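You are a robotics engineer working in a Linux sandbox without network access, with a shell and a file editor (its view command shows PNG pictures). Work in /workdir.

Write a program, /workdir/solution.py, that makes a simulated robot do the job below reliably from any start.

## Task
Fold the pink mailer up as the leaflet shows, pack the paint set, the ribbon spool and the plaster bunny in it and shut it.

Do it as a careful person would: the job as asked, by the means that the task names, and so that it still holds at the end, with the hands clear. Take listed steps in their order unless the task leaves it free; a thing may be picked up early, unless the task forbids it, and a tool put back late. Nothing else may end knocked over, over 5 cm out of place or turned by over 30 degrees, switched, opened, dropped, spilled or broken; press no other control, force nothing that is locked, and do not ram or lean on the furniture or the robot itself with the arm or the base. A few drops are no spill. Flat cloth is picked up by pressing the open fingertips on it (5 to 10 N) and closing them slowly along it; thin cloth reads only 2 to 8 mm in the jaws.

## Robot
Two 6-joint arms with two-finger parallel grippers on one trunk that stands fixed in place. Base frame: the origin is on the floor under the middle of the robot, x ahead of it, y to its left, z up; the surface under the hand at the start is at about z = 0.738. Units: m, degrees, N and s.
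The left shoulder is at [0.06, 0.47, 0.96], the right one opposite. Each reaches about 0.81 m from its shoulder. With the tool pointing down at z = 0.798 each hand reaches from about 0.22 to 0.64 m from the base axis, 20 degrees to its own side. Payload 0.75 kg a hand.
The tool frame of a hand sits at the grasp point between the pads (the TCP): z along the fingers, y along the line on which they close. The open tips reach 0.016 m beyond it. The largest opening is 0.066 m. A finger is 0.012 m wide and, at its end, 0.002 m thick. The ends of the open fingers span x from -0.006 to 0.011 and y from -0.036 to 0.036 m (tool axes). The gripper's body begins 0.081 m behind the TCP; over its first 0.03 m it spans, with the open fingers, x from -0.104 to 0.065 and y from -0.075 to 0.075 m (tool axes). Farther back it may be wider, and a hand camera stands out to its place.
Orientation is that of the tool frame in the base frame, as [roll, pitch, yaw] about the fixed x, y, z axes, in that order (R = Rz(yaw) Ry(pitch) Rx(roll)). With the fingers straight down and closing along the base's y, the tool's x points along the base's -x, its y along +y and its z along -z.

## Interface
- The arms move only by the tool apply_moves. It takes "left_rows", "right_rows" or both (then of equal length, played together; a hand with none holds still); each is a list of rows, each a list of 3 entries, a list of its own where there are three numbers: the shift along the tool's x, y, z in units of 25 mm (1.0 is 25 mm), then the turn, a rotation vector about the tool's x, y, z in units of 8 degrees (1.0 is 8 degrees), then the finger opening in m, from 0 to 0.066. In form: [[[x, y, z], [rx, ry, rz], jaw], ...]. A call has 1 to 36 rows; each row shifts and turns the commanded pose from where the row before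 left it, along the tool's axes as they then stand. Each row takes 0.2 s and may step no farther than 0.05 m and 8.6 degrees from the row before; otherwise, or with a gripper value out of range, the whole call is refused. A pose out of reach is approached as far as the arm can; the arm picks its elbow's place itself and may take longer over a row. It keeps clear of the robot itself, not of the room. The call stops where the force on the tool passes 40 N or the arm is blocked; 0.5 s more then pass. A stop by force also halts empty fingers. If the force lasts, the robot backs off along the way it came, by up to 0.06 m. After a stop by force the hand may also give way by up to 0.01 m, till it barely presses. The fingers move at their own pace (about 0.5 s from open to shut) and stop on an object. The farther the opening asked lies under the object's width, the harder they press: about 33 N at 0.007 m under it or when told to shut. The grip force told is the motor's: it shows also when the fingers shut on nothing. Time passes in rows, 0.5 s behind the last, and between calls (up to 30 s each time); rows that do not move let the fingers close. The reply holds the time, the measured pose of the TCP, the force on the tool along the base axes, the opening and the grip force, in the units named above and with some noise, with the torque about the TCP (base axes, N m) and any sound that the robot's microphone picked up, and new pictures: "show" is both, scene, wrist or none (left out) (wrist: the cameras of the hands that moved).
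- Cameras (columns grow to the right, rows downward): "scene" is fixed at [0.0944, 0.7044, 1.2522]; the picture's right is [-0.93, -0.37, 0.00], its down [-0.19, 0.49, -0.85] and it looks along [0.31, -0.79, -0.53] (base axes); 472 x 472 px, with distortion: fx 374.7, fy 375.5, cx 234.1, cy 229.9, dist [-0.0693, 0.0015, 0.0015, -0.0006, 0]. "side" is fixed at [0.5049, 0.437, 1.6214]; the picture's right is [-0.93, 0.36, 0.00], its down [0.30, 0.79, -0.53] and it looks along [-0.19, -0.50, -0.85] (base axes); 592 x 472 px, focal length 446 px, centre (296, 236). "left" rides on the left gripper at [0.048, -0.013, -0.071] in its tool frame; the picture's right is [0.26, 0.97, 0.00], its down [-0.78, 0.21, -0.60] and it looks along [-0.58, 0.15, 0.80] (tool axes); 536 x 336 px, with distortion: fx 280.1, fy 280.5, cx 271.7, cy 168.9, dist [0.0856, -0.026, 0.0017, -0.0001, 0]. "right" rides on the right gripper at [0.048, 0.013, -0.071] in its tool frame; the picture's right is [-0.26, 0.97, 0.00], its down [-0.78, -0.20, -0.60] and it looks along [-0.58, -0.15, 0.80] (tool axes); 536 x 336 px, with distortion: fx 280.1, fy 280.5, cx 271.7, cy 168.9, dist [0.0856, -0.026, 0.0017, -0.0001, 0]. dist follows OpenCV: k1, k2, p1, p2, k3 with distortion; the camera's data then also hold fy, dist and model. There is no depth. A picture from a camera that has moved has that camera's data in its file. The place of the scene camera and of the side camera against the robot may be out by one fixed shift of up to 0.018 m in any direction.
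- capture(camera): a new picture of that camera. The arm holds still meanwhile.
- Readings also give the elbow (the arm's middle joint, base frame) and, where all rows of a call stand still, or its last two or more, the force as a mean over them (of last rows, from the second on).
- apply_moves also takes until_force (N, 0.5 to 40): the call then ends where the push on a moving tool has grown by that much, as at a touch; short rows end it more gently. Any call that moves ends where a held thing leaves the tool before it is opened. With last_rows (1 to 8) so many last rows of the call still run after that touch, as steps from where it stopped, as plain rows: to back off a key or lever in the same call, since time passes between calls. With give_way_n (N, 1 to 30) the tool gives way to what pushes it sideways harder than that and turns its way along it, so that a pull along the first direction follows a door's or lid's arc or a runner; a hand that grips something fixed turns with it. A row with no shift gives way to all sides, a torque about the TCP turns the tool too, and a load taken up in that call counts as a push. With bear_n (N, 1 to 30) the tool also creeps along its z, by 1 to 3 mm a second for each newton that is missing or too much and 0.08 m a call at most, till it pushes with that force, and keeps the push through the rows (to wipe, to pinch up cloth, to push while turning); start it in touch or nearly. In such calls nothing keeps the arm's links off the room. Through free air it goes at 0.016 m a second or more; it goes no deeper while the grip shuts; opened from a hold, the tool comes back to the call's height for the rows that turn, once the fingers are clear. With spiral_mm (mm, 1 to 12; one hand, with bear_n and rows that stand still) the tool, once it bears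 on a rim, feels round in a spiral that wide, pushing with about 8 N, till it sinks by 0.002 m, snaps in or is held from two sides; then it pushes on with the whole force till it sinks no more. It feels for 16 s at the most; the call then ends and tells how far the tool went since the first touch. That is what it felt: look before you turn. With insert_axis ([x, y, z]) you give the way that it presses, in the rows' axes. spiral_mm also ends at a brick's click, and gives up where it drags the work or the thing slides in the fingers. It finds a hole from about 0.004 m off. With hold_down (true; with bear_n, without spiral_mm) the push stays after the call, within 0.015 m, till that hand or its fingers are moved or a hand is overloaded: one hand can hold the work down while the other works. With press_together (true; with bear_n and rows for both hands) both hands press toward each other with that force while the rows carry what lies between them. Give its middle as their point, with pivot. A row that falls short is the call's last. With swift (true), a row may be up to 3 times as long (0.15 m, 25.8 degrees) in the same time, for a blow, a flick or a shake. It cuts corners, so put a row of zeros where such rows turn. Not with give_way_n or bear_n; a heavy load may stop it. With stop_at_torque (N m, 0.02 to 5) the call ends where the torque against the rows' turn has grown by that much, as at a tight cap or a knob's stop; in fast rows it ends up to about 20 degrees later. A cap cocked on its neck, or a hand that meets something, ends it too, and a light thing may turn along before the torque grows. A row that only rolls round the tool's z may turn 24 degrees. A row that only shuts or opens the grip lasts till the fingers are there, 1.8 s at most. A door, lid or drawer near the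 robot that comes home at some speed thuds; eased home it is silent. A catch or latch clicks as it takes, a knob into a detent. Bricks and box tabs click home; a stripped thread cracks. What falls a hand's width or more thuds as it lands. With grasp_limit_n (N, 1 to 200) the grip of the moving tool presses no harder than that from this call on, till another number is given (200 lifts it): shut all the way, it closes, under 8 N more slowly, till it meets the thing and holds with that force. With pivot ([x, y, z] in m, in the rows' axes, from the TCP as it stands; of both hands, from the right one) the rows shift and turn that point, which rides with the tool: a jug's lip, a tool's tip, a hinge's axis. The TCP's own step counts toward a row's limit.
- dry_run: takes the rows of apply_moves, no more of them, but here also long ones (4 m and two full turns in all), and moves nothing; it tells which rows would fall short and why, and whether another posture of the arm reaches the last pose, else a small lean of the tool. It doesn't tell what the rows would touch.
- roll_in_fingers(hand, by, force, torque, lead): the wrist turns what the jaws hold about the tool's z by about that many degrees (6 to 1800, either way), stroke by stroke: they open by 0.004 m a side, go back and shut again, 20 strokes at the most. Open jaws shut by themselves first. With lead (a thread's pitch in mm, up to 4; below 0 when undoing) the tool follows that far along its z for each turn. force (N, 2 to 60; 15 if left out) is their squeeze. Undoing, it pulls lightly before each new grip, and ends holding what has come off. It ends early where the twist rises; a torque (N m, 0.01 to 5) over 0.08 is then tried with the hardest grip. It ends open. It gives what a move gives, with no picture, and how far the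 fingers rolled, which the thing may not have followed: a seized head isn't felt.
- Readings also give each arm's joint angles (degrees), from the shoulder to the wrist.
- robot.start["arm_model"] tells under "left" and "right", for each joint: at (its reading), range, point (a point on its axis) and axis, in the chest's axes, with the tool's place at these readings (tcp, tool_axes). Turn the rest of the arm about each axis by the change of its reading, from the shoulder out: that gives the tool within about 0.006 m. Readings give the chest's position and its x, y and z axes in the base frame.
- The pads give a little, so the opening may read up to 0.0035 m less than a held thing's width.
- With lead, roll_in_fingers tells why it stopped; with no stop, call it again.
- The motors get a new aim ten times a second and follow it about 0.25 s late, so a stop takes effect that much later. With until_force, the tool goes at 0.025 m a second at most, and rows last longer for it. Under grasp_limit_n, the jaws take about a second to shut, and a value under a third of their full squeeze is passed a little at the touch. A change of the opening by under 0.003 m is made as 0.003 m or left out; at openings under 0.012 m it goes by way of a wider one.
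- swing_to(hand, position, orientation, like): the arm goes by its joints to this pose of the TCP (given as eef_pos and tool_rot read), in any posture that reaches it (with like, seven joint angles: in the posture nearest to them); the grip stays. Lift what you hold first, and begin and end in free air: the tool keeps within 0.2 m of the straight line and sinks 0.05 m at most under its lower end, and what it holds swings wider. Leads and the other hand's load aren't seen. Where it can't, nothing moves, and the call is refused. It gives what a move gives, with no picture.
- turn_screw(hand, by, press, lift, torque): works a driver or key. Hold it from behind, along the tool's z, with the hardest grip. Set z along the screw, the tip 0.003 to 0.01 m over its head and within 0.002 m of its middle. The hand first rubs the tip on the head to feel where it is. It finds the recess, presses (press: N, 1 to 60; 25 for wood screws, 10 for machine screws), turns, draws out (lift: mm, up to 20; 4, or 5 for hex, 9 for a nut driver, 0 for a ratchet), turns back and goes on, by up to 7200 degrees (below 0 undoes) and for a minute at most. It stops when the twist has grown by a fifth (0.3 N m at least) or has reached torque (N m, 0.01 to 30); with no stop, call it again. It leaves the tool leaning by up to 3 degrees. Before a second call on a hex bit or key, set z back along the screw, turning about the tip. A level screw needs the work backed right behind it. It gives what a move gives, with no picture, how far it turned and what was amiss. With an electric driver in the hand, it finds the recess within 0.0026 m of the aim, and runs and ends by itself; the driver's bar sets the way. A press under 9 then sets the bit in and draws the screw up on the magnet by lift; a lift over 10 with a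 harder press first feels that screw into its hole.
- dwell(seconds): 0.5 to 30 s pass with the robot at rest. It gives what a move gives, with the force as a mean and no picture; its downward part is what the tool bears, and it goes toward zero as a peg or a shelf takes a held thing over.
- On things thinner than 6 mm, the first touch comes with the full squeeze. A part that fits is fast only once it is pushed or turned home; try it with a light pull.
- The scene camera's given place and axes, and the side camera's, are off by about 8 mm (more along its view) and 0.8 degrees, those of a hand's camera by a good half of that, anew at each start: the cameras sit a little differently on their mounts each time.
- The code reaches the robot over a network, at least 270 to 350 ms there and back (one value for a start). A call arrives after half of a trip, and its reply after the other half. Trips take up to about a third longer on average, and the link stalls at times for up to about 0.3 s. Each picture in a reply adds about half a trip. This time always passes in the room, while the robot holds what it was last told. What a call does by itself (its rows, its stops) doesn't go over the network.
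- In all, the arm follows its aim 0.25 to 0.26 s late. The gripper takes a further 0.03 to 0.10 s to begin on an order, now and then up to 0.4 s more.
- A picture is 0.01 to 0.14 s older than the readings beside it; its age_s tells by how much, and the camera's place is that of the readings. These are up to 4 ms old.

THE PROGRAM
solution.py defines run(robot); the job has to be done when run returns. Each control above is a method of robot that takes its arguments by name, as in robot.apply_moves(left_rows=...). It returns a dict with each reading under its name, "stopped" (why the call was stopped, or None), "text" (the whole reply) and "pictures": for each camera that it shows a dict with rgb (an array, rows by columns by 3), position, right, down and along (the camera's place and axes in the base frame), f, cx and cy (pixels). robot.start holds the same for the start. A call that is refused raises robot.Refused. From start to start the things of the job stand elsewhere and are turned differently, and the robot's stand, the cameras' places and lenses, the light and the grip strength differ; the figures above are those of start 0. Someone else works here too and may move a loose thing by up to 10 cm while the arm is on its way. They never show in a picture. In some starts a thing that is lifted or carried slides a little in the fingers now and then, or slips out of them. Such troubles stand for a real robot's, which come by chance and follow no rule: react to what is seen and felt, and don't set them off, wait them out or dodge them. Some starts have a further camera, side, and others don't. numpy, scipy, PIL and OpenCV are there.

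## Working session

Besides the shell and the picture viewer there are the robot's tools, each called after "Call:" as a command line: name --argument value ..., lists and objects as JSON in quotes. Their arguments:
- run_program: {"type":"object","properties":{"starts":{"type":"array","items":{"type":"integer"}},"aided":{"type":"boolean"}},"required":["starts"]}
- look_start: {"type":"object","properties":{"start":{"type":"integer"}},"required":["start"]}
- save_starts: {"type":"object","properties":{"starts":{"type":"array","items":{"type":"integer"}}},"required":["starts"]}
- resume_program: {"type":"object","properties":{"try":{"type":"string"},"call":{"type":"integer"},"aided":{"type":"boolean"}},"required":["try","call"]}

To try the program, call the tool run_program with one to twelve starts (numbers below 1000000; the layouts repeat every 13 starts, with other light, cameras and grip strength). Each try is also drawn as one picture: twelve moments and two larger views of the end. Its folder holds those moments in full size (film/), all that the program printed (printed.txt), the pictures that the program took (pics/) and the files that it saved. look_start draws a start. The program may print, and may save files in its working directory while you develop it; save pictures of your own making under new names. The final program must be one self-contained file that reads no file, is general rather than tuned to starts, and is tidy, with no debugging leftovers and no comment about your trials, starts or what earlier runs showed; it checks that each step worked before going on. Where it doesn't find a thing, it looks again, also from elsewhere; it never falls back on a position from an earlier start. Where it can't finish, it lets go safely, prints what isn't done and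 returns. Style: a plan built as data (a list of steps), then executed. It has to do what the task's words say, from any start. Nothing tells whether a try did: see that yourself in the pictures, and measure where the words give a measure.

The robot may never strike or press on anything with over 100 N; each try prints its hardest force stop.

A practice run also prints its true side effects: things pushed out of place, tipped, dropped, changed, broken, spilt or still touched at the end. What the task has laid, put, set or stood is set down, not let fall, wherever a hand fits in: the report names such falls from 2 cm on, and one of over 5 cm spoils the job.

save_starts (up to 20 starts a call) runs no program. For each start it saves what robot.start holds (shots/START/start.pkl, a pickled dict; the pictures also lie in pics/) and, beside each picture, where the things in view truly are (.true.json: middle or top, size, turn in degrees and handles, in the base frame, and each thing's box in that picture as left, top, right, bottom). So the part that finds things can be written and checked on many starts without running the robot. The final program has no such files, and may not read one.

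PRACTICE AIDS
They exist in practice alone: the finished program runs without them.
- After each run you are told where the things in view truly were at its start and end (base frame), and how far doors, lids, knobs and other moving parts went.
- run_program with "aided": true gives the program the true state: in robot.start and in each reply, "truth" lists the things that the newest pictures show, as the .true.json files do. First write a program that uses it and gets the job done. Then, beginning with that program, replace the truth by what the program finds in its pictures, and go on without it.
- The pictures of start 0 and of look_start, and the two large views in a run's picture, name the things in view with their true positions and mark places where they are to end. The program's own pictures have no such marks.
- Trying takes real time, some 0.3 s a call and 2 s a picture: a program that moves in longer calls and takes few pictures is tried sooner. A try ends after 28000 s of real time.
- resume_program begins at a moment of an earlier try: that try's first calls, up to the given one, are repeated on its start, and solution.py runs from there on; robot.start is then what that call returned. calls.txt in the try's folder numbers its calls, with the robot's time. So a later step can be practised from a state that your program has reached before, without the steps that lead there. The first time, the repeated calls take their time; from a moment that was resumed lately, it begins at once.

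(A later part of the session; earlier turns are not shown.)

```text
truly, parts that move: pink mailer front wall turns from 90 (shut) to 0 (open) degrees: 0 at the start, 0 to 147.9 on the way, 89.3 at the end; pink mailer left front ear turns from 90 (shut) to 0 (open) degrees: -0 at the start, -48.5 to 149.2 on the way, 89.5 at the end; pink mailer right front ear turns from 90 (shut) to 0 (open) degrees: -0 at the start, -31.1 to 143.2 on the way, 89.5 at the end; pink mailer left outer wall turns from 90 (shut) to 0 (open) degrees: -0 at the start, -5.1 to 90.4 on the way, 89.6 at the end; pink mailer back wall turns from 90 (shut) to 0 (open) degrees: -0 at the start, -0.9 to 153 on the way, 91.1 at the end; pink mailer right outer wall turns from 90 (shut) to 0 (open) degrees: -0 at the start, -2.2 to 90.4 on the way, 89.6 at the end; pink mailer left wall top turns from 90 (shut) to 0 (open) degrees: 0 at the start, 0 to 90.7 on the way, 89.7 at the end; pink mailer right wall top turns from 90 (shut) to 0 (open) degrees: 0 at the start, -0.1 to 88.1 on the way, 86.6 at the end

start 45: the program ran to its end; ended at 2525 s after 1047 calls; force stops 1, the hardest at 40 N; side effects: none; picture: runs/070_start45/film.png
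truly, at the start (base frame, m): pink mailer middle [0.3, 0.119, 0.751], turned -64.0 degrees; paint set middle [0.623, -0.117, 0.765], turned -123.0 degrees; pink mailer inside top [0.304, 0.121, 0.752], turned -64.0 degrees; ribbon spool middle [0.567, -0.076, 0.764], turned -126.0 degrees; plaster bunny middle [0.688, -0.164, 0.784], turned -36.0 degrees; pink mailer right inner wall middle [0.389, -0.064, 0.751], turned to 0.0 degrees (shut 90.0, open 0.0); pink mailer right wall top middle [0.373, -0.03, 0.751], turned to 0.0 degrees (shut 90.0, open 0.0); pink mailer right front ear middle [0.268, -0.026, 0.751], turned to -0.0 degrees (shut 90.0, open 0.0); pink mailer back wall middle [0.384, 0.16, 0.751], turned to -0.0 degrees (shut 90.0, open 0.0); pink mailer right outer wall middle [0.356, 0.004, 0.751], turned to -0.0 degrees (shut 90.0, open 0.0); pink mailer left outer wall middle [0.244, 0.234, 0.751], turned to -0.0 degrees (shut 90.0, open 0.0); pink mailer left back ear middle [0.332, 0.264, 0.751], turned to 0.0 degrees (shut 90.0, open 0.0); pink mailer front wall middle [0.216, 0.078, 0.751], turned to 0.0 degrees (shut 90.0, open 0.0); pink mailer left wall top middle [0.227, 0.268, 0.751], turned to 0.0 degrees (shut 90.0, open 0.0); pink mailer left front ear middle [0.166, 0.183, 0.751], turned to -0.0 degrees (shut 90.0, open 0.0); pink mailer right back ear middle [0.434, 0.055, 0.751], turned to 0.0 degrees (shut 90.0, open 0.0)
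truly, at the end (base frame, m): pink mailer middle [0.329, 0.019, 0.751], turned -65.0 degrees; paint set middle [0.353, -0.017, 0.763], turned -157.0 degrees; pink mailer inside top [0.333, 0.02, 0.752], turned -65.0 degrees; ribbon spool middle [0.302, 0.063, 0.762], turned -73.0 degrees; plaster bunny middle [0.343, 0.025, 0.782], turned 19.0 degrees; pink mailer back wall middle [0.383, 0.043, 0.786], turned to 90.2 degrees (shut 90.0, open 0.0); pink mailer front wall middle [0.276, -0.006, 0.785], turned to 89.4 degrees (shut 90.0, open 0.0); pink mailer left inner wall middle [0.293, 0.097, 0.786], turned to 92.3 degrees (shut 90.0, open 0.0); pink mailer left back ear middle [0.321, 0.114, 0.784], turned to 89.5 degrees (shut 90.0, open 0.0); pink mailer left outer wall middle [0.29, 0.103, 0.786], turned to 89.6 degrees (shut 90.0, open 0.0); pink mailer right inner wall middle [0.366, -0.06, 0.786], turned to 92.5 degrees (shut 90.0, open 0.0); pink mailer left wall top middle [0.292, 0.1, 0.82], turned to 87.1 degrees (shut 90.0, open 0.0); pink mailer right back ear middle [0.397, -0.05, 0.784], turned to 89.5 degrees (shut 90.0, open 0.0); pink mailer right outer wall middle [0.369, -0.066, 0.786], turned to 89.6 degrees (shut 90.0, open 0.0); pink mailer right wall top middle [0.367, -0.063, 0.82], turned to 86.9 degrees (shut 90.0, open 0.0); pink mailer right front ear middle [0.337, -0.077, 0.784], turned to 89.5 degrees (shut 90.0, open 0.0)
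truly, parts that move: pink mailer right inner wall turns from 90 (shut) to 0 (open) degrees: 0 at the start, 0 to 125.1 on the way, 92.5 at the end; pink mailer right wall top turns from 90 (shut) to 0 (open) degrees: 0 at the start, 0 to 88.2 on the way, 86.9 at the end; pink mailer right front ear turns from 90 (shut) to 0 (open) degrees: -0 at the start, -36.9 to 146.4 on the way, 89.5 at the end; pink mailer back wall turns from 90 (shut) to 0 (open) degrees: -0 at the start, -0 to 150.3 on the way, 90.2 at the end; pink mailer right outer wall turns from 90 (shut) to 0 (open) degrees: -0 at the start, -4.8 to 90.4 on the way, 89.6 at the end; pink mailer left outer wall turns from 90 (shut) to 0 (open) degrees: -0 at the start, -4 to 90.5 on the way, 89.6 at the end; pink mailer left back ear turns from 90 (shut) to 0 (open) degrees: 0 at the start, -44.8 to 150.2 on the way, 89.5 at the end; pink mailer front wall turns from 90 (shut) to 0 (open) degrees: 0 at the start, 0 to 149.2 on the way, 89.4 at the end

start 27: the program ran to its end; ended at 1739 s after 898 calls; force stops 0; side effects: none; picture: runs/070_start27/film.png
truly, at the start (base frame, m): pink mailer middle [0.308, 0.037, 0.742], turned -105.0 degrees; paint set middle [0.463, -0.341, 0.756], turned -177.0 degrees; pink mailer inside top [0.312, 0.036, 0.743], turned -105.0 degrees; ribbon spool middle [0.463, -0.271, 0.755], turned 180.0 degrees; plaster bunny middle [0.462, -0.421, 0.775], turned -90.0 degrees; pink mailer right outer wall middle [0.275, -0.086, 0.742], turned to -0.0 degrees (shut 90.0, open 0.0); pink mailer right front ear middle [0.189, -0.051, 0.742], turned to -0.0 degrees (shut 90.0, open 0.0); pink mailer right wall top middle [0.265, -0.123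, 0.742], turned to 0.0 degrees (shut 90.0, open 0.0); pink mailer front wall middle [0.218, 0.062, 0.742], turned to 0.0 degrees (shut 90.0, open 0.0); pink mailer right back ear middle [0.367, -0.099, 0.742], turned to 0.0 degrees (shut 90.0, open 0.0); pink mailer back wall middle [0.399, 0.013, 0.742], turned to -0.0 degrees (shut 90.0, open 0.0); pink mailer right inner wall middle [0.256, -0.159, 0.742], turned to 0.0 degrees (shut 90.0, open 0.0); pink mailer left outer wall middle [0.341, 0.161, 0.742], turned to -0.0 degrees (shut 90.0, open 0.0); pink mailer left front ear middle [0.249, 0.174, 0.742], turned to -0.0 degrees (shut 90.0, open 0.0); pink mailer right lid wing middle [0.46, -0.115, 0.742], turned to 0.0 degrees (shut 90.0, open 0.0); pink mailer lid middle [0.488, -0.011, 0.742], turned to -0.0 degrees (shut 90.0, open 0.0)
truly, at the end (base frame, m): pink mailer left wall top middle [0.34, 0.151, 0.811], turned to 87.6 degrees (shut 90.0, open 0.0); pink mailer left lid wing middle [0.343, 0.143, 0.783], turned to 89.2 degrees (shut 90.0, open 0.0); pink mailer left outer wall middle [0.339, 0.154, 0.777], turned to 89.6 degrees (shut 90.0, open 0.0); pink mailer left inner wall middle [0.341, 0.147, 0.777], turned to 91.8 degrees (shut 90.0, open 0.0); packing tray middle [0.463, -0.346, 0.746], turned 180.0 degrees; pink mailer lid middle [0.362, 0.063, 0.809], turned to 91.2 degrees (shut 90.0, open 0.0); pink mailer back wall middle [0.418, 0.077, 0.777], turned to 91.1 degrees (shut 90.0, open 0.0); pink mailer right wall top middle [0.384, -0.024, 0.811], turned to 86.1 degrees (shut 90.0, open 0.0); pink mailer tuck flap middle [0.307, 0.05, 0.775], turned to 88.5 degrees (shut 90.0, open 0.0); pink mailer front wall middle [0.304,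 0.049, 0.776], turned to 89.2 degrees (shut 90.0, open 0.0); pink mailer right outer wall middle [0.384, -0.028, 0.777], turned to 89.6 degrees (shut 90.0, open 0.0); pink mailer right lid wing middle [0.383, -0.016, 0.783], turned to 89.2 degrees (shut 90.0, open 0.0); pink mailer right inner wall middle [0.383, -0.021, 0.777], turned to 93.3 degrees (shut 90.0, open 0.0); leaflet middle [0.727, -0.156, 0.873], turned -110.0 degrees
truly, parts that move: pink mailer right outer wall turns from 90 (shut) to 0 (open) degrees: -0 at the start, -2.6 to 90.4 on the way, 89.6 at the end; pink mailer right front ear turns from 90 (shut) to 0 (open) degrees: -0 at the start, -37.1 to 148 on the way, 89.5 at the end; pink mailer right wall top turns from 90 (shut) to 0 (open) degrees: 0 at the start, -0.6 to 87.6 on the way, 86.1 at the end; pink mailer front wall turns from 90 (shut) to 0 (open) degrees: 0 at the start, 0 to 149.2 on the way, 89.2 at the end; pink mailer right back ear turns from 90 (shut) to 0 (open) degrees: 0 at the start, -44.9 to 145 on the way, 89.5 at the end; pink mailer back wall turns from 90 (shut) to 0 (open) degrees: -0 at the start, -0.4 to 151.4 on the way, 91.1 at the end; pink mailer right inner wall turns from 90 (shut) to 0 (open) degrees: 0 at the start, 0 to 124.1 on the way, 93.3 at the end; pink mailer left outer wall turns from 90 (shut) to 0 (open) degrees: -0 at the start, -4 to 90.4 on the way, 89.6 at the end

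start 28: the program ran to its end; ended at 1827 s after 867 calls; force stops 0; side effects: none; picture: runs/070_start28/film.png
truly, at the start (base frame, m): pink mailer middle [0.322, 0.016, 0.738], turned -62.0 degrees; paint set middle [0.387, -0.375, 0.752], turned -38.0 degrees; pink mailer inside top [0.325, 0.018, 0.739], turned -62.0 degrees; ribbon spool middle [0.341, -0.428, 0.751], turned -41.0 degrees; plaster bunny middle [0.44, -0.316, 0.771], turned 49.0 degrees; packing tray middle [0.39, -0.372, 0.742], turned -41.0 degrees; pink mailer front wall middle [0.239, -0.027, 0.738], turned to 0.0 degrees (shut 90.0, open 0.0); pink mailer right front ear middle [0.294, -0.13, 0.738], turned to -0.0 degrees (shut 90.0, open 0.0); pink mailer left front ear middle [0.186, 0.076, 0.738], turned to -0.0 degrees (shut 90.0, open 0.0); pink mailer right outer wall middle [0.381, -0.098, 0.738], turned to -0.0 degrees (shut 90.0, open 0.0); pink mailer back wall middle [0.405, 0.059, 0.738], turned to -0.0 degrees (shut 90.0, open 0.0); pink mailer left outer wall middle [0.262, 0.129, 0.738], turned to -0.0 degrees (shut 90.0, open 0.0); pink mailer right wall top middle [0.398, -0.131, 0.738], turned to 0.0 degrees (shut 90.0, open 0.0); pink mailer right back ear middle [0.457, -0.045, 0.738], turned to 0.0 degrees (shut 90.0, open 0.0); pink mailer left wall top middle [0.245, 0.163, 0.738], turned to 0.0 degrees (shut 90.0, open 0.0); pink mailer left back ear middle [0.35, 0.161, 0.738], turned to 0.0 degrees (shut 90.0, open 0.0)
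truly, at the end (base frame, m): pink mailer middle [0.373, 0.069, 0.738], turned -77.0 degrees; paint set middle [0.389, 0.025, 0.75], turned 12.0 degrees; pink mailer inside top [0.377, 0.07, 0.739], turned -77.0 degrees; ribbon spool middle [0.346, 0.121, 0.749], turned -80.0 degrees; plaster bunny middle [0.384, 0.076, 0.769], turned 10.0 degrees; pink mailer left wall top middle [0.353, 0.157, 0.807], turned to 89.6 degrees (shut 90.0, open 0.0); pink mailer left lid wing middle [0.356, 0.149, 0.779], turned to 89.2 degrees (shut 90.0, open 0.0); pink mailer left outer wall middle [0.352, 0.16, 0.773], turned to 89.6 degrees (shut 90.0, open 0.0); pink mailer left back ear middle [0.384, 0.164, 0.77], turned to 89.5 degrees (shut 90.0, open 0.0); pink mailer left inner wall middle [0.353, 0.153, 0.773], turned to 89.8 degrees (shut 90.0, open 0.0); pink mailer left front ear middle [0.32, 0.149, 0.771], turned to 89.5 degrees (shut 90.0, open 0.0); packing tray middle [0.39, -0.372, 0.742], turned -41.0 degrees; pink mailer lid middle [0.374, 0.069, 0.804], turned to 91.2 degrees (shut 90.0, open 0.0); pink mailer back wall middle [0.43, 0.082, 0.772], turned to 91.1 degrees (shut 90.0, open 0.0); pink mailer right wall top middle [0.394, -0.019, 0.807], turned to 86.2 degrees (shut 90.0, open 0.0); pink mailer tuck flap middle [0.318, 0.056, 0.771], turned to 88.4 degrees (shut 90.0, open 0.0)
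truly, parts that move: pink mailer front wall turns from 90 (shut) to 0 (open) degrees: 0 at the start, 0 to 148.4 on the way, 89.3 at the end; pink mailer right front ear turns from 90 (shut) to 0 (open) degrees: -0 at the start, -33.6 to 144.7 on the way, 89.5 at the end; pink mailer left front ear turns from 90 (shut) to 0 (open) degrees: -0 at the start, -48.4 to 148.6 on the way, 89.5 at the end; pink mailer right outer wall turns from 90 (shut) to 0 (open) degrees: -0 at the start, -6 to 90.4 on the way, 89.6 at the end; pink mailer back wall turns from 90 (shut) to 0 (open) degrees: -0 at the start, -0.7 to 153.5 on the way, 91.1 at the end; pink mailer left outer wall turns from 90 (shut) to 0 (open) degrees: -0 at the start, -3 to 90 on the way, 89.6 at the end; pink mailer right wall top turns from 90 (shut) to 0 (open) degrees: 0 at the start, 0 to 87.2 on the way, 86.2 at the end; pink mailer right back ear turns from 90 (shut) to 0 (open) degrees: 0 at the start, -51.4 to 145.3 on the way, 89.5 at the end

start 29: the program ran to its end; ended at 1706 s after 817 calls; force stops 0; side effects: none; picture: runs/070_start29/film.png
truly, at the start (base frame, m): pink mailer middle [0.274, -0.003, 0.734], turned -116.0 degrees; paint set middle [0.438, -0.365, 0.748], turned 91.0 degrees; pink mailer inside top [0.278, -0.005, 0.735], turned -116.0 degrees; ribbon spool middle [0.508, -0.368, 0.747], turned 88.0 degrees; plaster bunny middle [0.358, -0.361, 0.767], turned 178.0 degrees; packing tray middle [0.433, -0.365, 0.738], turned 88.0 degrees; pink mailer back wall middle [0.358, -0.045, 0.734], turned to -0.0 degrees (shut 90.0, open 0.0); pink mailer front wall middle [0.191, 0.038, 0.734], turned to 0.0 degrees (shut 90.0, open 0.0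); pink mailer left outer wall middle [0.331, 0.112, 0.734], turned to -0.0 degrees (shut 90.0, open 0.0); pink mailer left back ear middle [0.408, 0.06, 0.734], turned to 0.0 degrees (shut 90.0, open 0.0); pink mailer right outer wall middle [0.217, -0.118, 0.734], turned to -0.0 degrees (shut 90.0, open 0.0); pink mailer right back ear middle [0.305, -0.148, 0.734], turned to 0.0 degrees (shut 90.0, open 0.0); pink mailer left front ear middle [0.243, 0.142, 0.734], turned to -0.0 degrees (shut 90.0, open 0.0); pink mailer left wall top middle [0.348, 0.146, 0.734], turned to 0.0 degrees (shut 90.0, open 0.0); pink mailer right lid wing middle [0.393, -0.182, 0.734], turned to 0.0 degrees (shut 90.0, open 0.0); pink mailer right inner wall middle [0.184, -0.185, 0.734], turned to 0.0 degrees (shut 90.0, open 0.0)
truly, at the end (base frame, m): pink mailer middle [0.376, 0.058, 0.734], turned -79.0 degrees; paint set middle [0.387, 0.013, 0.746], turned -169.0 degrees; pink mailer inside top [0.38, 0.059, 0.735], turned -79.0 degrees; ribbon spool middle [0.358, 0.106, 0.745], turned 91.0 degrees; plaster bunny middle [0.399, 0.063, 0.765], turned -172.0 degrees; pink mailer left wall top middle [0.358, 0.147, 0.803], turned to 87.5 degrees (shut 90.0, open 0.0); pink mailer left outer wall middle [0.357, 0.15, 0.768], turned to 89.6 degrees (shut 90.0, open 0.0); pink mailer left lid wing middle [0.361, 0.139, 0.775], turned to 89.2 degrees (shut 90.0, open 0.0); pink mailer left back ear middle [0.389, 0.153, 0.766], turned to 89.5 degrees (shut 90.0, open 0.0); pink mailer left inner wall middle [0.359, 0.143, 0.769], turned to 91.9 degrees (shut 90.0, open 0.0); pink mailer left front ear middle [0.326, 0.14, 0.767], turned to 89.5 degrees (shut 90.0, open 0.0);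 packing tray middle [0.433, -0.365, 0.738], turned 88.0 degrees; pink mailer lid middle [0.376, 0.058, 0.8], turned to 91.2 degrees (shut 90.0, open 0.0); pink mailer right wall top middle [0.394, -0.03, 0.803], turned to 85.9 degrees (shut 90.0, open 0.0); pink mailer back wall middle [0.433, 0.07, 0.768], turned to 91.1 degrees (shut 90.0, open 0.0); pink mailer tuck flap middle [0.321, 0.047, 0.767], turned to 88.4 degrees (shut 90.0, open 0.0)
truly, parts that move: pink mailer back wall turns from 90 (shut) to 0 (open) degrees: -0 at the start, -0.5 to 153 on the way, 91.1 at the end; pink mailer front wall turns from 90 (shut) to 0 (open) degrees: 0 at the start, 0 to 147.6 on the way, 89.3 at the end; pink mailer left outer wall turns from 90 (shut) to 0 (open) degrees: -0 at the start, -5 to 90.4 on the way, 89.6 at the end; pink mailer left back ear turns from 90 (shut) to 0 (open) degrees: 0 at the start, -50.8 to 149.2 on the way, 89.5 at the end; pink mailer right outer wall turns from 90 (shut) to 0 (open) degrees: -0 at the start, -5 to 90.4 on the way, 89.6 at the end; pink mailer right back ear turns from 90 (shut) to 0 (open) degrees: 0 at the start, -50 to 147.6 on the way, 89.5 at the end; pink mailer left front ear turns from 90 (shut) to 0 (open) degrees: -0 at the start, -48.7 to 148.7 on the way, 89.5 at the end; pink mailer left wall top turns from 90 (shut) to 0 (open) degrees: 0 at the start, 0 to 88.7 on the way, 87.5 at the end

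start 30: the program ran to its end; ended at 1793 s after 849 calls; force stops 0; side effects: none; picture: runs/070_start30/film.png
truly, at the start (base frame, m): pink mailer middle [0.327, 0.054, 0.733], turned -63.0 degrees; paint set middle [0.439, -0.34, 0.747], turned -162.0 degrees; pink mailer inside top [0.331, 0.056, 0.734], turned -63.0 degrees; ribbon spool middle [0.421, -0.273, 0.746], turned -165.0 degrees; plaster bunny middle [0.46, -0.417, 0.766], turned -75.0 degrees; packing tray middle [0.441, -0.345, 0.737], turned -165.0 degrees; pink mailer right outer wall middle [0.386, -0.06, 0.733], turned to -0.0 degrees (shut 90.0, open 0.0); pink mailer back wall middle [0.411, 0.097, 0.733], turned to -0.0 degrees (shut 90.0, open 0.0); pink mailer front wall middle [0.244, 0.011, 0.733], turned to 0.0 degrees (shut 90.0, open 0.0); pink mailer right back ear middle [0.462, -0.007, 0.733], turned to 0.0 degrees (shut 90.0, open 0.0); pink mailer right front ear middle [0.299, -0.092, 0.733], turned to -0.0 degrees (shut 90.0, open 0.0); pink mailer right wall top middle [0.403, -0.094, 0.733], turned to 0.0 degrees (shut 90.0, open 0.0); pink mailer right inner wall middle [0.42, -0.127, 0.733], turned to 0.0 degrees (shut 90.0, open 0.0); pink mailer left outer wall middle [0.269, 0.168, 0.733], turned to -0.0 degrees (shut 90.0, open 0.0); pink mailer left back ear middle [0.356, 0.199, 0.733], turned to 0.0 degrees (shut 90.0, open 0.0); pink mailer left front ear middle [0.192, 0.115, 0.733], turned to -0.0 degrees (shut 90.0, open 0.0)
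truly, at the end (base frame, m): pink mailer middle [0.369, 0.061, 0.733], turned -76.0 degrees; paint set middle [0.382, 0.013, 0.745], turned -168.0 degrees; pink mailer inside top [0.373, 0.062, 0.734], turned -76.0 degrees; ribbon spool middle [0.344, 0.114, 0.744], turned 170.0 degrees; plaster bunny middle [0.383, 0.068, 0.764], turned 7.0 degrees; pink mailer left wall top middle [0.347, 0.148, 0.802], turned to 90.0 degrees (shut 90.0, open 0.0); pink mailer left back ear middle [0.378, 0.156, 0.766], turned to 89.5 degrees (shut 90.0, open 0.0); pink mailer left lid wing middle [0.35, 0.141, 0.774], turned to 89.2 degrees (shut 90.0, open 0.0); pink mailer left outer wall middle [0.346, 0.152, 0.768], turned to 89.6 degrees (shut 90.0, open 0.0); pink mailer left inner wall middle [0.348, 0.145, 0.768], turned to 89.4 degrees (shut 90.0, open 0.0); pink mailer left front ear middle [0.315, 0.14, 0.766], turned to 89.5 degrees (shut 90.0, open 0.0); packing tray middle [0.441, -0.345, 0.737], turned -165.0 degrees; pink mailer lid middle [0.369, 0.061, 0.8], turned to 91.2 degrees (shut 90.0, open 0.0); pink mailer back wall middle [0.426, 0.075, 0.768], turned to 91.1 degrees (shut 90.0, open 0.0); pink mailer right wall top middle [0.391, -0.026, 0.802], turned to 88.6 degrees (shut 90.0, open 0.0); pink mailer tuck flap middle [0.315, 0.047, 0.766], turned to 88.4 degrees (shut 90.0, open 0.0)
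truly, parts that move: pink mailer right outer wall turns from 90 (shut) to 0 (open) degrees: -0 at the start, -5.1 to 90.4 on the way, 89.6 at the end; pink mailer back wall turns from 90 (shut) to 0 (open) degrees: -0 at the start, -0.8 to 153.1 on the way, 91.1 at the end; pink mailer front wall turns from 90 (shut) to 0 (open) degrees: 0 at the start, 0 to 146.1 on the way, 89.3 at the end; pink mailer right back ear turns from 90 (shut) to 0 (open) degrees: 0 at the start, -50 to 148.5 on the way, 89.5 at the end; pink mailer right front ear turns from 90 (shut) to 0 (open) degrees: -0 at the start, -26.8 to 148 on the way, 89.5 at the end; pink mailer right wall top turns from 90 (shut) to 0 (open) degrees: 0 at the start, 0 to 90 on the way, 88.6 at the end; pink mailer right inner wall turns from 90 (shut) to 0 (open) degrees: 0 at the start, 0 to 124.1 on the way, 90.7 at the end; pink mailer left outer wall turns from 90 (shut) to 0 (open) degrees: -0 at the start, -4.4 to 90.4 on the way, 89.6 at the end

start 34: the program ran to its end; ended at 1885 s after 880 calls; force stops 0; side effects: none; picture: runs/070_start34/film.png
truly, at the start (base frame, m): pink mailer middle [0.32, 0.016, 0.741], turned -110.0 degrees; paint set middle [0.51, -0.332, 0.756], turned 47.0 degrees; pink mailer inside top [0.324, 0.014, 0.743], turned -110.0 degrees; ribbon spool middle [0.558, -0.382, 0.755], turned 44.0 degrees; plaster bunny middle [0.455, -0.273, 0.774], turned 134.0 degrees; pink mailer back wall middle [0.408, -0.017, 0.741], turned to -0.0 degrees (shut 90.0, open 0.0); pink mailer left outer wall middle [0.365, 0.136, 0.741], turned to -0.0 degrees (shut 90.0, open 0.0); packing tray middle [0.507, -0.328, 0.746], turned 44.0 degrees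; pink mailer left back ear middle [0.447, 0.093, 0.741], turned to 0.0 degrees (shut 90.0, open 0.0); pink mailer front wall middle [0.233, 0.048, 0.741], turned to 0.0 degrees (shut 90.0, open 0.0); pink mailer left wall top middle [0.378, 0.171, 0.741], turned to 0.0 degrees (shut 90.0, open 0.0); pink mailer left front ear middle [0.274, 0.157, 0.741], turned to -0.0 degrees (shut 90.0, open 0.0); pink mailer right outer wall middle [0.276, -0.105, 0.741], turned to -0.0 degrees (shut 90.0, open 0.0); pink mailer right back ear middle [0.367, -0.125, 0.741], turned to 0.0 degrees (shut 90.0, open 0.0); pink mailer lid middle [0.494, -0.049, 0.741], turned to -0.0 degrees (shut 90.0, open 0.0); pink mailer left inner wall middle [0.391, 0.206, 0.741], turned to 0.0 degrees (shut 90.0, open 0.0)
truly, at the end (base frame, m): pink mailer middle [0.335, 0.022, 0.741], turned -70.0 degrees; paint set middle [0.356, -0.016, 0.754], turned 18.0 degrees; pink mailer inside top [0.338, 0.024, 0.743], turned -70.0 degrees; ribbon spool middle [0.316, 0.069, 0.753], turned 139.0 degrees; plaster bunny middle [0.359, 0.034, 0.772], turned -162.0 degrees; pink mailer right wall top middle [0.365, -0.063, 0.81], turned to 86.1 degrees (shut 90.0, open 0.0); pink mailer right lid wing middle [0.451, -0.024, 0.863], turned to 87.1 degrees (shut 90.0, open 0.0); pink mailer right inner wall middle [0.364, -0.059, 0.777], turned to 93.3 degrees (shut 90.0, open 0.0); pink mailer right outer wall middle [0.366, -0.066, 0.776], turned to 89.6 degrees (shut 90.0, open 0.0); pink mailer right back ear middle [0.396, -0.052, 0.774], turned to 89.5 degrees (shut 90.0, open 0.0); pink mailer right front ear middle [0.334, -0.074, 0.774], turned to 89.5 degrees (shut 90.0, open 0.0); pink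 mailer back wall middle [0.39, 0.042, 0.776], turned to 90.1 degrees (shut 90.0, open 0.0); pink mailer lid middle [0.436, 0.059, 0.841], turned to -57.6 degrees (shut 90.0, open 0.0); pink mailer front wall middle [0.279, 0.002, 0.775], turned to 89.6 degrees (shut 90.0, open 0.0); pink mailer left wall top middle [0.304, 0.107, 0.81], turned to 87.7 degrees (shut 90.0, open 0.0); pink mailer tuck flap middle [0.471, 0.071, 0.901], turned to 76.9 degrees (shut 90.0, open 0.0)
truly, parts that move: pink mailer back wall turns from 90 (shut) to 0 (open) degrees: -0 at the start, -0.8 to 151.3 on the way, 90.1 at the end; pink mailer left outer wall turns from 90 (shut) to 0 (open) degrees: -0 at the start, -3.9 to 90.4 on the way, 89.6 at the end; pink mailer left back ear turns from 90 (shut) to 0 (open) degrees: 0 at the start, -47 to 151.4 on the way, 89.5 at the end; pink mailer front wall turns from 90 (shut) to 0 (open) degrees: 0 at the start, 0 to 149 on the way, 89.6 at the end; pink mailer left wall top turns from 90 (shut) to 0 (open) degrees: 0 at the start, 0 to 88.9 on the way, 87.7 at the end; pink mailer left front ear turns from 90 (shut) to 0 (open) degrees: -0 at the start, -48.3 to 149.8 on the way, 89.5 at the end; pink mailer right outer wall turns from 90 (shut) to 0 (open) degrees: -0 at the start, -2.9 to 90.4 on the way, 89.6 at the end; pink mailer right back ear turns from 90 (shut) to 0 (open) degrees: 0 at the start, -45.3 to 144.9 on the way, 89.5 at the end

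start 35: the program ran to its end; ended at 1937 s after 962 calls; force stops 0; side effects: none; picture: runs/070_start35/film.png
truly, at the start (base frame, m): pink mailer middle [0.335, -0.019, 0.746], turned -77.0 degrees; paint set middle [0.558, -0.388, 0.76], turned -171.0 degrees; pink mailer inside top [0.339, -0.019, 0.747], turned -77.0 degrees; ribbon spool middle [0.55, -0.319, 0.759], turned -174.0 degrees; plaster bunny middle [0.566, -0.468, 0.779], turned -84.0 degrees; pink mailer front wall middle [0.244, -0.04, 0.746], turned to 0.0 degrees (shut 90.0, open 0.0); pink mailer left front ear middle [0.22, 0.074, 0.746], turned to -0.0 degrees (shut 90.0, open 0.0); pink mailer right front ear middle [0.27, -0.153, 0.746], turned to -0.0 degrees (shut 90.0, open 0.0); pink mailer left outer wall middle [0.307, 0.106, 0.746], turned to -0.0 degrees (shut 90.0, open 0.0); pink mailer right outer wall middle [0.363, -0.144, 0.746], turned to -0.0 degrees (shut 90.0, open 0.0); pink mailer back wall middle [0.426, 0.001, 0.746], turned to -0.0 degrees (shut 90.0, open 0.0); pink mailer left wall top middle [0.299, 0.142, 0.746], turned to 0.0 degrees (shut 90.0, open 0.0); pink mailer right wall top middle [0.371, -0.181, 0.746], turned to 0.0 degrees (shut 90.0, open 0.0); pink mailer left back ear middle [0.4, 0.114, 0.746], turned to 0.0 degrees (shut 90.0, open 0.0); pink mailer right back ear middle [0.45, -0.113, 0.746], turned to 0.0 degrees (shut 90.0, open 0.0); pink mailer left inner wall middle [0.291, 0.179, 0.746], turned to 0.0 degrees (shut 90.0, open 0.0)
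truly, at the end (base frame, m): pink mailer left wall top middle [0.352, 0.156, 0.815], turned to 86.8 degrees (shut 90.0, open 0.0); pink mailer left lid wing middle [0.354, 0.148, 0.787], turned to 89.2 degrees (shut 90.0, open 0.0); pink mailer left outer wall middle [0.351, 0.159, 0.78], turned to 89.6 degrees (shut 90.0, open 0.0); pink mailer left inner wall middle [0.352, 0.152, 0.781], turned to 92.6 degrees (shut 90.0, open 0.0); pink mailer lid middle [0.372, 0.068, 0.812], turned to 91.2 degrees (shut 90.0, open 0.0); pink mailer back wall middle [0.429, 0.081, 0.78], turned to 91.1 degrees (shut 90.0, open 0.0); pink mailer right wall top middle [0.392, -0.02, 0.815], turned to 87.2 degrees (shut 90.0, open 0.0); pink mailer tuck flap middle [0.317, 0.055, 0.779], turned to 88.4 degrees (shut 90.0, open 0.0); pink mailer front wall middle [0.314, 0.054, 0.78], turned to 89.3 degrees (shut 90.0, open 0.0); packing tray middle [0.558, -0.393, 0.75], turned -174.0 degrees; pink mailer right outer wall middle [0.393, -0.023, 0.78], turned to 89.6 degrees (shut 90.0, open 0.0); pink mailer right lid wing middle [0.391, -0.012, 0.787], turned to 89.2 degrees (shut 90.0, open 0.0); pink mailer right inner wall middle [0.391, -0.016, 0.781], turned to 92.2 degrees (shut 90.0, open 0.0)
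truly, parts that move: pink mailer front wall turns from 90 (shut) to 0 (open) degrees: 0 at the start, 0 to 146.6 on the way, 89.3 at the end; pink mailer left front ear turns from 90 (shut) to 0 (open) degrees: -0 at the start, -48.7 to 147.5 on the way, 89.5 at the end; pink mailer right front ear turns from 90 (shut) to 0 (open) degrees: -0 at the start, -27.9 to 144.8 on the way, 89.5 at the end; pink mailer left outer wall turns from 90 (shut) to 0 (open) degrees: -0 at the start, -2.6 to 90.4 on the way, 89.6 at the end; pink mailer right outer wall turns from 90 (shut) to 0 (open) degrees: -0 at the start, -3.2 to 90.4 on the way, 89.6 at the end; pink mailer back wall turns from 90 (shut) to 0 (open) degrees: -0 at the start, -0 to 153.1 on the way, 91.1 at the end; pink mailer left wall top turns from 90 (shut) to 0 (open) degrees: 0 at the start, -0.1 to 88.1 on the way, 86.8 at the end; pink mailer right wall top turns from 90 (shut) to 0 (open) degrees: 0 at the start, -0.1 to 88.1 on the way, 87.2 at the end

start 38: the program ran to its end; ended at 1777 s after 812 calls; force stops 0; side effects: none; picture: runs/070_start38/film.png
truly, at the start (base frame, m): pink mailer middle [0.322, -0.001, 0.751], turned -113.0 degrees; paint set middle [0.421, -0.297, 0.766], turned -74.0 degrees; pink mailer inside top [0.325, -0.002, 0.753], turned -113.0 degrees; ribbon spool middle [0.353, -0.313, 0.765], turned -77.0 degrees; plaster bunny middle [0.499, -0.28, 0.784], turned 13.0 degrees; pink mailer left outer wall middle [0.371, 0.117, 0.751], turned to -0.0 degrees (shut 90.0, open 0.0); pink mailer back wall middle [0.408, -0.037, 0.751], turned to -0.0 degrees (shut 90.0, open 0.0); pink mailer left back ear middle [0.452, 0.071, 0.751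], turned to 0.0 degrees (shut 90.0, open 0.0); pink mailer left wall top middle [0.386, 0.152, 0.751], turned to 0.0 degrees (shut 90.0, open 0.0); pink mailer front wall middle [0.236, 0.035, 0.751], turned to 0.0 degrees (shut 90.0, open 0.0); pink mailer left front ear middle [0.282, 0.142, 0.751], turned to -0.0 degrees (shut 90.0, open 0.0); pink mailer left inner wall middle [0.401, 0.187, 0.751], turned to 0.0 degrees (shut 90.0, open 0.0); pink mailer right outer wall middle [0.272, -0.119, 0.751], turned to -0.0 degrees (shut 90.0, open 0.0); pink mailer lid middle [0.493, -0.073, 0.751], turned to -0.0 degrees (shut 90.0, open 0.0); pink mailer left lid wing middle [0.535, 0.027, 0.751], turned to 0.0 degrees (shut 90.0, open 0.0); pink mailer right back ear middle [0.362, -0.144, 0.751], turned to 0.0 degrees (shut 90.0, open 0.0)
truly, at the end (base frame, m): pink mailer middle [0.371, 0.048, 0.751], turned -77.0 degrees; paint set middle [0.382, 0.004, 0.764], turned 10.0 degrees; pink mailer inside top [0.375, 0.049, 0.753], turned -77.0 degrees; ribbon spool middle [0.353, 0.098, 0.763], turned -124.0 degrees; plaster bunny middle [0.387, 0.053, 0.782], turned 8.0 degrees; pink mailer left wall top middle [0.351, 0.136, 0.821], turned to 87.5 degrees (shut 90.0, open 0.0); pink mailer left back ear middle [0.382, 0.143, 0.784], turned to 89.5 degrees (shut 90.0, open 0.0); pink mailer left outer wall middle [0.35, 0.14, 0.786], turned to 89.6 degrees (shut 90.0, open 0.0); pink mailer left lid wing middle [0.354, 0.129, 0.792], turned to 89.2 degrees (shut 90.0, open 0.0); packing tray middle [0.426, -0.296, 0.756], turned -77.0 degrees; pink mailer left inner wall middle [0.352, 0.133, 0.787], turned to 91.9 degrees (shut 90.0, open 0.0); pink mailer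 left front ear middle [0.319, 0.129, 0.785], turned to 89.5 degrees (shut 90.0, open 0.0); pink mailer lid middle [0.372, 0.049, 0.818], turned to 91.2 degrees (shut 90.0, open 0.0); pink mailer back wall middle [0.428, 0.062, 0.786], turned to 91.1 degrees (shut 90.0, open 0.0); pink mailer right wall top middle [0.392, -0.039, 0.821], turned to 87.7 degrees (shut 90.0, open 0.0); pink mailer right front ear middle [0.359, -0.047, 0.785], turned to 89.5 degrees (shut 90.0, open 0.0)
truly, parts that move: pink mailer left outer wall turns from 90 (shut) to 0 (open) degrees: -0 at the start, -2.4 to 90.4 on the way, 89.6 at the end; pink mailer back wall turns from 90 (shut) to 0 (open) degrees: -0 at the start, -0 to 151.4 on the way, 91.1 at the end; pink mailer left back ear turns from 90 (shut) to 0 (open) degrees: 0 at the start, -47.3 to 148.9 on the way, 89.5 at the end; pink mailer left wall top turns from 90 (shut) to 0 (open) degrees: 0 at the start, -0.1 to 88.7 on the way, 87.5 at the end; pink mailer front wall turns from 90 (shut) to 0 (open) degrees: 0 at the start, 0 to 147.6 on the way, 89.3 at the end; pink mailer left front ear turns from 90 (shut) to 0 (open) degrees: -0 at the start, -48.8 to 149.1 on the way, 89.5 at the end; pink mailer left inner wall turns from 90 (shut) to 0 (open) degrees: 0 at the start, 0 to 132.7 on the way, 91.9 at the end; pink mailer right outer wall turns from 90 (shut) to 0 (open) degrees: -0 at the start, -4.8 to 90.4 on the way, 89.6 at the end

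start 39: the program ran to its end; ended at 1745 s after 888 calls; force stops 0; side effects: none; picture: runs/070_start39/film.png
truly, at the start (base frame, m): pink mailer middle [0.276, -0.006, 0.737], turned -108.0 degrees; paint set middle [0.538, -0.316, 0.751], turned 131.0 degrees; pink mailer inside top [0.28, -0.007, 0.738], turned -108.0 degrees; ribbon spool middle [0.593, -0.273, 0.75], turned 128.0 degrees; plaster bunny middle [0.474, -0.365, 0.77], turned -142.0 degrees; pink mailer back wall middle [0.365, -0.035, 0.737], turned to -0.0 degrees (shut 90.0, open 0.0); pink mailer front wall middle [0.187, 0.022, 0.737], turned to 0.0 degrees (shut 90.0, open 0.0); pink mailer right outer wall middle [0.237, -0.128, 0.737], turned to -0.0 degrees (shut 90.0, open 0.0); pink mailer left outer wall middle [0.315, 0.116, 0.737], turned to -0.0 degrees (shut 90.0, open 0.0); pink mailer right back ear middle [0.329, -0.145, 0.737], turned to 0.0 degrees (shut 90.0, open 0.0); pink mailer left back ear middle [0.399, 0.077, 0.737], turned to 0.0 degrees (shut 90.0, open 0.0); pink mailer right front ear middle [0.153, -0.089, 0.737], turned to -0.0 degrees (shut 90.0, open 0.0); pink mailer left front ear middle [0.224, 0.133, 0.737], turned to -0.0 degrees (shut 90.0, open 0.0); pink mailer right wall top middle [0.226, -0.164, 0.737], turned to 0.0 degrees (shut 90.0, open 0.0); pink mailer left wall top middle [0.326, 0.152, 0.737], turned to 0.0 degrees (shut 90.0, open 0.0); pink mailer lid middle [0.453, -0.063, 0.737], turned to -0.0 degrees (shut 90.0, open 0.0)
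truly, at the end (base frame, m): pink mailer left wall top middle [0.34, 0.148, 0.806], turned to 87.5 degrees (shut 90.0, open 0.0); pink mailer left outer wall middle [0.34, 0.151, 0.772], turned to 89.6 degrees (shut 90.0, open 0.0); pink mailer left lid wing middle [0.343, 0.141, 0.778], turned to 89.2 degrees (shut 90.0, open 0.0); pink mailer left inner wall middle [0.341, 0.144, 0.772], turned to 91.9 degrees (shut 90.0, open 0.0); pink mailer lid middle [0.362, 0.06, 0.804], turned to 91.2 degrees (shut 90.0, open 0.0); packing tray middle [0.534, -0.319, 0.741], turned 128.0 degrees; pink mailer back wall middle [0.419, 0.074, 0.772], turned to 91.1 degrees (shut 90.0, open 0.0); pink mailer right wall top middle [0.384, -0.027, 0.806], turned to 85.6 degrees (shut 90.0, open 0.0); pink mailer tuck flap middle [0.307, 0.047, 0.77], turned to 88.4 degrees (shut 90.0, open 0.0); pink mailer front wall middle [0.304, 0.046, 0.771], turned to 89.3 degrees (shut 90.0, open 0.0); pink mailer right outer wall middle [0.384, -0.03, 0.772], turned to 89.6 degrees (shut 90.0, open 0.0); pink mailer right lid wing middle [0.383, -0.019, 0.778], turned to 89.2 degrees (shut 90.0, open 0.0); pink mailer right inner wall middle [0.383, -0.023, 0.772], turned to 93.8 degrees (shut 90.0, open 0.0); leaflet middle [0.731, 0.101, 0.868], turned -92.0 degrees
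truly, parts that move: pink mailer back wall turns from 90 (shut) to 0 (open) degrees: -0 at the start, -0.1 to 151.9 on the way, 91.1 at the end; pink mailer front wall turns from 90 (shut) to 0 (open) degrees: 0 at the start, 0 to 148.2 on the way, 89.3 at the end; pink mailer right outer wall turns from 90 (shut) to 0 (open) degrees: -0 at the start, -2.3 to 90.4 on the way, 89.6 at the end; pink mailer left outer wall turns from 90 (shut) to 0 (open) degrees: -0 at the start, -5.2 to 90.4 on the way, 89.6 at the end; pink mailer right back ear turns from 90 (shut) to 0 (open) degrees: 0 at the start, -46.4 to 141.1 on the way, 89.5 at the end; pink mailer left back ear turns from 90 (shut) to 0 (open) degrees: 0 at the start, -47.4 to 149.9 on the way, 89.5 at the end; pink mailer right front ear turns from 90 (shut) to 0 (open) degrees: -0 at the start, -32.6 to 144.6 on the way, 89.5 at the end; pink mailer left front ear turns from 90 (shut) to 0 (open) degrees: -0 at the start, -48.2 to 148.5 on the way, 89.5 at the end
```

```bash
cd /workdir; ./odd 070 170
```

```text
## 070_start19
noside
 T 769 put the thing has slipped out of the fingers 
 T 883 pack>check_contents>check_contents the plaster bunny does not lie well in the mailer FW90 RS(-9,52,12;84,t0) PB(13,11,32;-7,t0)
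 T 923 examine>find_things the plaster bunny is not to be seen 
 T 962 examine>find_things the plaster bunny is not to be seen 
 T 1000 examine>find_things the plaster bunny is not to be seen 
   ! 1030 stopped in row 3 (right hand): the force on the tool passed its limit at 40 N (the readings are from after the stop)
 T 1030 examine>find_things>look_at>travel>move>send stopped in row 3 (right hand): the force on the tool passed  
 T 1036 examine>find_things the plaster bunny is not to be seen 
 T 1072 examine>find_things the plaster bunny is not to be seen 
19@1072 pack the plaster bunny FAIL q94 (341,28,20)  eb:1/70 tb:-/34 eb:2/54 tb:-/73 fb:1/70 eb:1/57 tb:-/49 eb:1/64 tb:-/38 eb:1/60 tb:-/50 fb:-/0 | 
## 070_start24
   locate 301 moved 1 q [96]  RBE-17/-25
   locate 585 moved 8 q [89] 
## 070_start27
   locate 252 moved 0 q [81]  LFE-3/-10
   locate 259 moved 2 q [82]  LFE-1/-10
   locate 578 moved 4 q [90]  FW97/89
   locate 583 moved 0 q [90]  FW98/89
   locate 609 moved 1 q [93]  FW98/89
   locate 618 moved 0 q [93]  FW98/89
   locate 642 moved 1 q [90]  FW98/89
   locate 651 moved 0 q [91]  FW98/89
   locate 676 moved 1 q [91]  FW98/90
   locate 683 moved 2 q [87]  FW97/90
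## 070_start28
noside
   locate 572 moved 9 q [92] 
   locate 867 moved 7 q [99]  LLW82/89
## 070_start29
noside
   locate 362 moved 0 q [94]  LBE94/87
   locate 368 moved 2 q [97]  LBE94/87
   locate 372 moved 1 q [95]  LBE94/87
   locate 451 moved 2 q [96]  LBE94/87
   locate 455 moved 0 q [94]  LBE94/87
   locate 486 moved 1 q [89]  LBE94/87
   locate 492 moved 3 q [88]  LBE94/87
   locate 817 moved 7 q [98]  FW98/89
## 070_start30
noside
 T 625 take something has come too near the paint set @334,24,21 FW89 L-60
## 070_start32
 T 707 pack>stow the hand cannot get at the paint set @337,28,20 FW89 L-61
 T 866 pack>check_contents>check_contents the plaster bunny does not lie well in the mailer @338,26,22 PS(4,-43,14;0,t0) RS(-5,54,14;83,t0) PB(17,4,32;-9,t0)
 T 923 take the fingers met something on their way down to the plaster b @340,27,22 PS(6,-36,20;0,t31) RS(-6,53,14;84,t0) PB(16,3,32;-8,t0)
 T 965 examine>find_things the plaster bunny is not to be seen LWT86 PS(5,-47,14;-1,t0) RS(-5,54,14;83,t0)
 T 1005 examine>find_things the plaster bunny is not to be seen 
 T 1007 recover>draw_back>move>vet an arm cannot follow its path 
 T 1007 recover>draw_back>move>vet an arm cannot follow its path 
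 T 1045 examine>find_things the plaster bunny is not to be seen 
   ! 1075 stopped in row 13 (right hand): the force on the tool passed its limit at 40 N (the readings are from after the stop)
 T 1075 examine>find_things>look_at>travel>move>send stopped in row 13 (right hand): the force on the tool passed 
 T 1107 examine>find_things the plaster bunny is not to be seen 
 T 1145 examine>find_things the plaster bunny is not to be seen 
19@1145 pack the plaster bunny FAIL q95 (344,25,22)  eb:2/70 tb:-/34 eb:1/63 tb:-/76 fb:-/41 fb:6/64 eb:3/52 tb:-/67 eb:-/6 fb:5/68 eb:-/18 | 
## 070_start34
noside
   locate 510 moved 8 q [95] 
 T 748 pack>check_contents>check_contents the paint set does not lie well in the mailer PS(7,-43,14;-2,t0) RS(-2,51,14;-61,t0) PB(27,3,32;-2,t0)
 T 780 pack>stow the hand cannot get at the paint set 
 T 782 recover>draw_back>move>vet an arm cannot follow its path 
 T 800 pack>stow the hand cannot get at the paint set 
 T 820 pack>stow the hand cannot get at the paint set 
 T 840 pack>stow the hand cannot get at the paint set 
 T 860 pack>stow the hand cannot get at the paint set 
 T 862 recover>draw_back>move>vet an arm cannot follow its path 
 T 880 pack>stow the hand cannot get at the paint set 
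19@880 pack the plaster bunny FAIL q92 (340,25,20)  eb:0/74 tb:-/61 ft:2/75 et:2/71 et:2/73 et:1/73 et:2/74 et:2/71 et:3/68 | 
## 070_start35
 T 568 roll_side_wall>lock_tabs>travel>travel>move>vet an arm cannot follow its path @394,-28,0 LBE90 LFE90 LIW120 LOW90 L-58
   locate 589 moved 22 q [94]  LWT12/33
## 070_start38
noside
   locate 812 moved 4 q [98]  L98/91 LLW81/89
## 070_start39
   locate 888 moved 1 q [97]  LLW79/89
## 070_start45
noside
 T 771 pack>check_contents>check_contents the plaster bunny does not lie well in the mailer @329,19,25 PS(3,-46,14;-2,t0) RS(-6,51,12;82,t0) PB(15,-0,32;-6,t0)
 T 834 take the plaster bunny is no longer where it was 
   ! 870 stopped in row 31 (right hand): the force on the tool passed its limit at 40 N (the readings are from after the stop)
 T 870 examine>find_things>look_at>travel>move>send stopped in row 31 (right hand): the force on the tool passed 
 T 897 take the fingers met something on their way down to the plaster b 
 T 932 take the fingers met something on their way down to the plaster b PS(4,-45,14;-2,t0)
 T 963 take the fingers met something on their way down to the plaster b PS(6,-44,14;-2,t0)
 T 1016 take the fingers met something on their way down to the plaster b 
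 T 1047 take the fingers met something on their way down to the plaster b PS(7,-43,14;-2,t0)
19@1047 pack the plaster bunny FAIL q96 (333,17,24)  eb:5/61 tb:-/-7 eb:4/63 tb:-/-0 eb:2/59 tb:-/-10 eb:-/36 fb:4/67 eb:4/58 tb:-/25 eb:2/68 tb:-/-13 | 
```

```bash
cd /workdir; ls runs/070_start19/ | head -80 | tr '\n' ' '; ls runs/070_start{32,34,45}/shot_in3*; cat dev/sp.py dev/vs.py; ls dev
```

```text
calls.txt film film.png log.pkl pics printed.txt shot_in1_690.pkl shot_in2_728.pkl shot_in2_883.pkl solution.py spot_48.pkl spot_50.pkl spot_52.pkl spot_655.pkl spot_658.pkl spot_696.pkl spot_698.pkl spot_734.pkl spot_736.pkl spot_755.pkl spot_758.pkl spot_796.pkl spot_798.pkl spot_801.pkl spot_827.pkl spot_829.pkl spot_851.pkl spot_853.pkl spot_923.pkl state_1.pkl state_10.pkl state_11.pkl state_12.pkl state_13.pkl state_14.pkl state_15.pkl state_16.pkl state_17.pkl state_18.pkl state_19.pkl state_2.pkl state_3.pkl state_4.pkl state_5.pkl state_6.pkl state_7.pkl state_8.pkl state_9.pkl """sp.py glob: backing at the true place, error, and best false match, per spot picture"""
import sys,glob,numpy as np; sys.path[:0]=['/workdir','/workdir/dev']
import solution as S; from vs import load,true
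from multiprocessing import Pool
def one(f):
    d,p=load(f); z=d['frame'][2,3]; s=S.Sighting([p],z); out=[]
    def fit(t,q): e=s.fit(t,q,z+5,14); return e,s.backing(t,e)
    for t in S.THINGS:
        if t.name in d['packed'] or t.name not in d['T']: continue
        w=true(d,t); mine=S.apart(w,d['target'])<20
        ob=s.backing(t,d['old'][t.name]) if t.name in d['old'] and S.apart(d['old'][t.name],w)<10 else 0
        if not mine and d['f']=='check_place' and ob>-.2: continue
        e,b=fit(t,w[:2,3]); L=s.likely_places(t)
        F=[fit(t,q) for q in L if np.linalg.norm(q-d['target'][:2,3])<160 and np.linalg.norm(q-w[:2,3])>30]
        tell=s.covered(t,e,s.tinted(t.tints[:1]))/max(1,s.covered(t,e,s.tinted(t.tints)))
        out.append((f,d['f'][0],round(np.linalg.norm((p.camera-w)[:3,3])),t.name[-5:],mine,b,S.apart(e,w),max([b for e,b in F if S.apart(e,w)>20],default=0),ob,any(np.linalg.norm(q-w[:2,3])<30 for q in L),tell))
    return out
if __name__=='__main__':
    R=sum(Pool(2).map(one,sorted(glob.glob(sys.argv[1]))),[])
    for k in ('t set','spool','bunny'):
        for lo,hi in ((0,125),(125,185),(185,999)):
            r=[x for x in R if x[3]==k and lo<=x[2]<hi and x[4]]
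            if r: print(k,lo,len(r),'backing',np.percentile([x[5] for x in r],[0,10,50]).round(2).tolist(),'err',np.percentile([x[6] for x in r],[50,100]).round(0),'old',round(min(x[8] for x in r),2),'likely',sum(x[9] for x in r),'tell',round(min(x[10] for x in r),2))
    for x in R:
        if x[2]>125 and (x[4] and x[5]<.4 or x[5]>.28 and x[6]>9 or x[8]<-.2) or x[7]>.22: print(x[0][14:-4],*x[1:5],f'b{x[5]:.2f} e{x[6]:.0f} false{x[7]:.2f} old{x[8]:.2f}')
"""vs.py out files: spot pictures with tints and true silhouettes"""
import sys,pickle,numpy as np,cv2; sys.path.insert(0,'/workdir')
import solution as S
def load(f):
    d=pickle.load(open(f,'rb')); C=S.Calibration(); C.values=d['values']; p=S.Picture('right',d['P'],d['reading']); p.camera=C.camera(p); return d,p
def true(d,t):
    k=d['T'][t.name]; return d['OFF']@S.level_pose(*1000*np.array(k['centre']),k['yaw'])@S.pose((5*('bunny' in t.name),0,0))
if __name__=='__main__':
    rows=[]
    for f in sys.argv[2:]:
        d,p=load(f); t=S.tints(p,d['frame'][2,3]); a=p.rgb.copy()
        b=np.uint8(np.clip(t['white'][...,None]*[255,255,255]+t['teal'][...,None]*[0,200,200]+t['yellow'][...,None]*[230,200,0]+(~p.dark)[...,None]*[50,0,0],0,255))
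        for th in S.THINGS:
            if th.name in d['T']:
                m=S.silhouette(p,[S.carry(true(d,th),q) for q in th.parts]); cv2.drawContours(b,cv2.findContours(m,cv2.RETR_LIST,cv2.CHAIN_APPROX_NONE)[0],-1,(255,0,255),1)
        rows.append(cv2.resize(np.vstack([a,b]),None,fx=.55,fy=.55,interpolation=cv2.INTER_AREA))
    n=4; rows+=[0*rows[0]]*(-len(rows)%n if len(rows)>n else 0)
    cv2.imwrite(sys.argv[1],np.vstack([np.hstack(rows[i:i+n]) for i in range(0,len(rows),n)])[...,::-1])
berth.py
bfit.py
blank0.py
carve.py
design.py
devkit.py
ed.py
exp.py
exp1.py
exp_back.py
exp_back2.py
exp_half.py
exphead.py
fake.py
forces.py
kin0.py
layouts.py
lg.py
lib0.py
margins.py
old70.py
rollstat.py
sp.py
tab.py
tb.py
tr.py
vi.py
vis0.py
vs.py
vt.pyls: cannot access 'runs/070_start32/shot_in3*': No such file or directory
ls: cannot access 'runs/070_start34/shot_in3*': No such file or directory
ls: cannot access 'runs/070_start45/shot_in3*': No such file or directory
```

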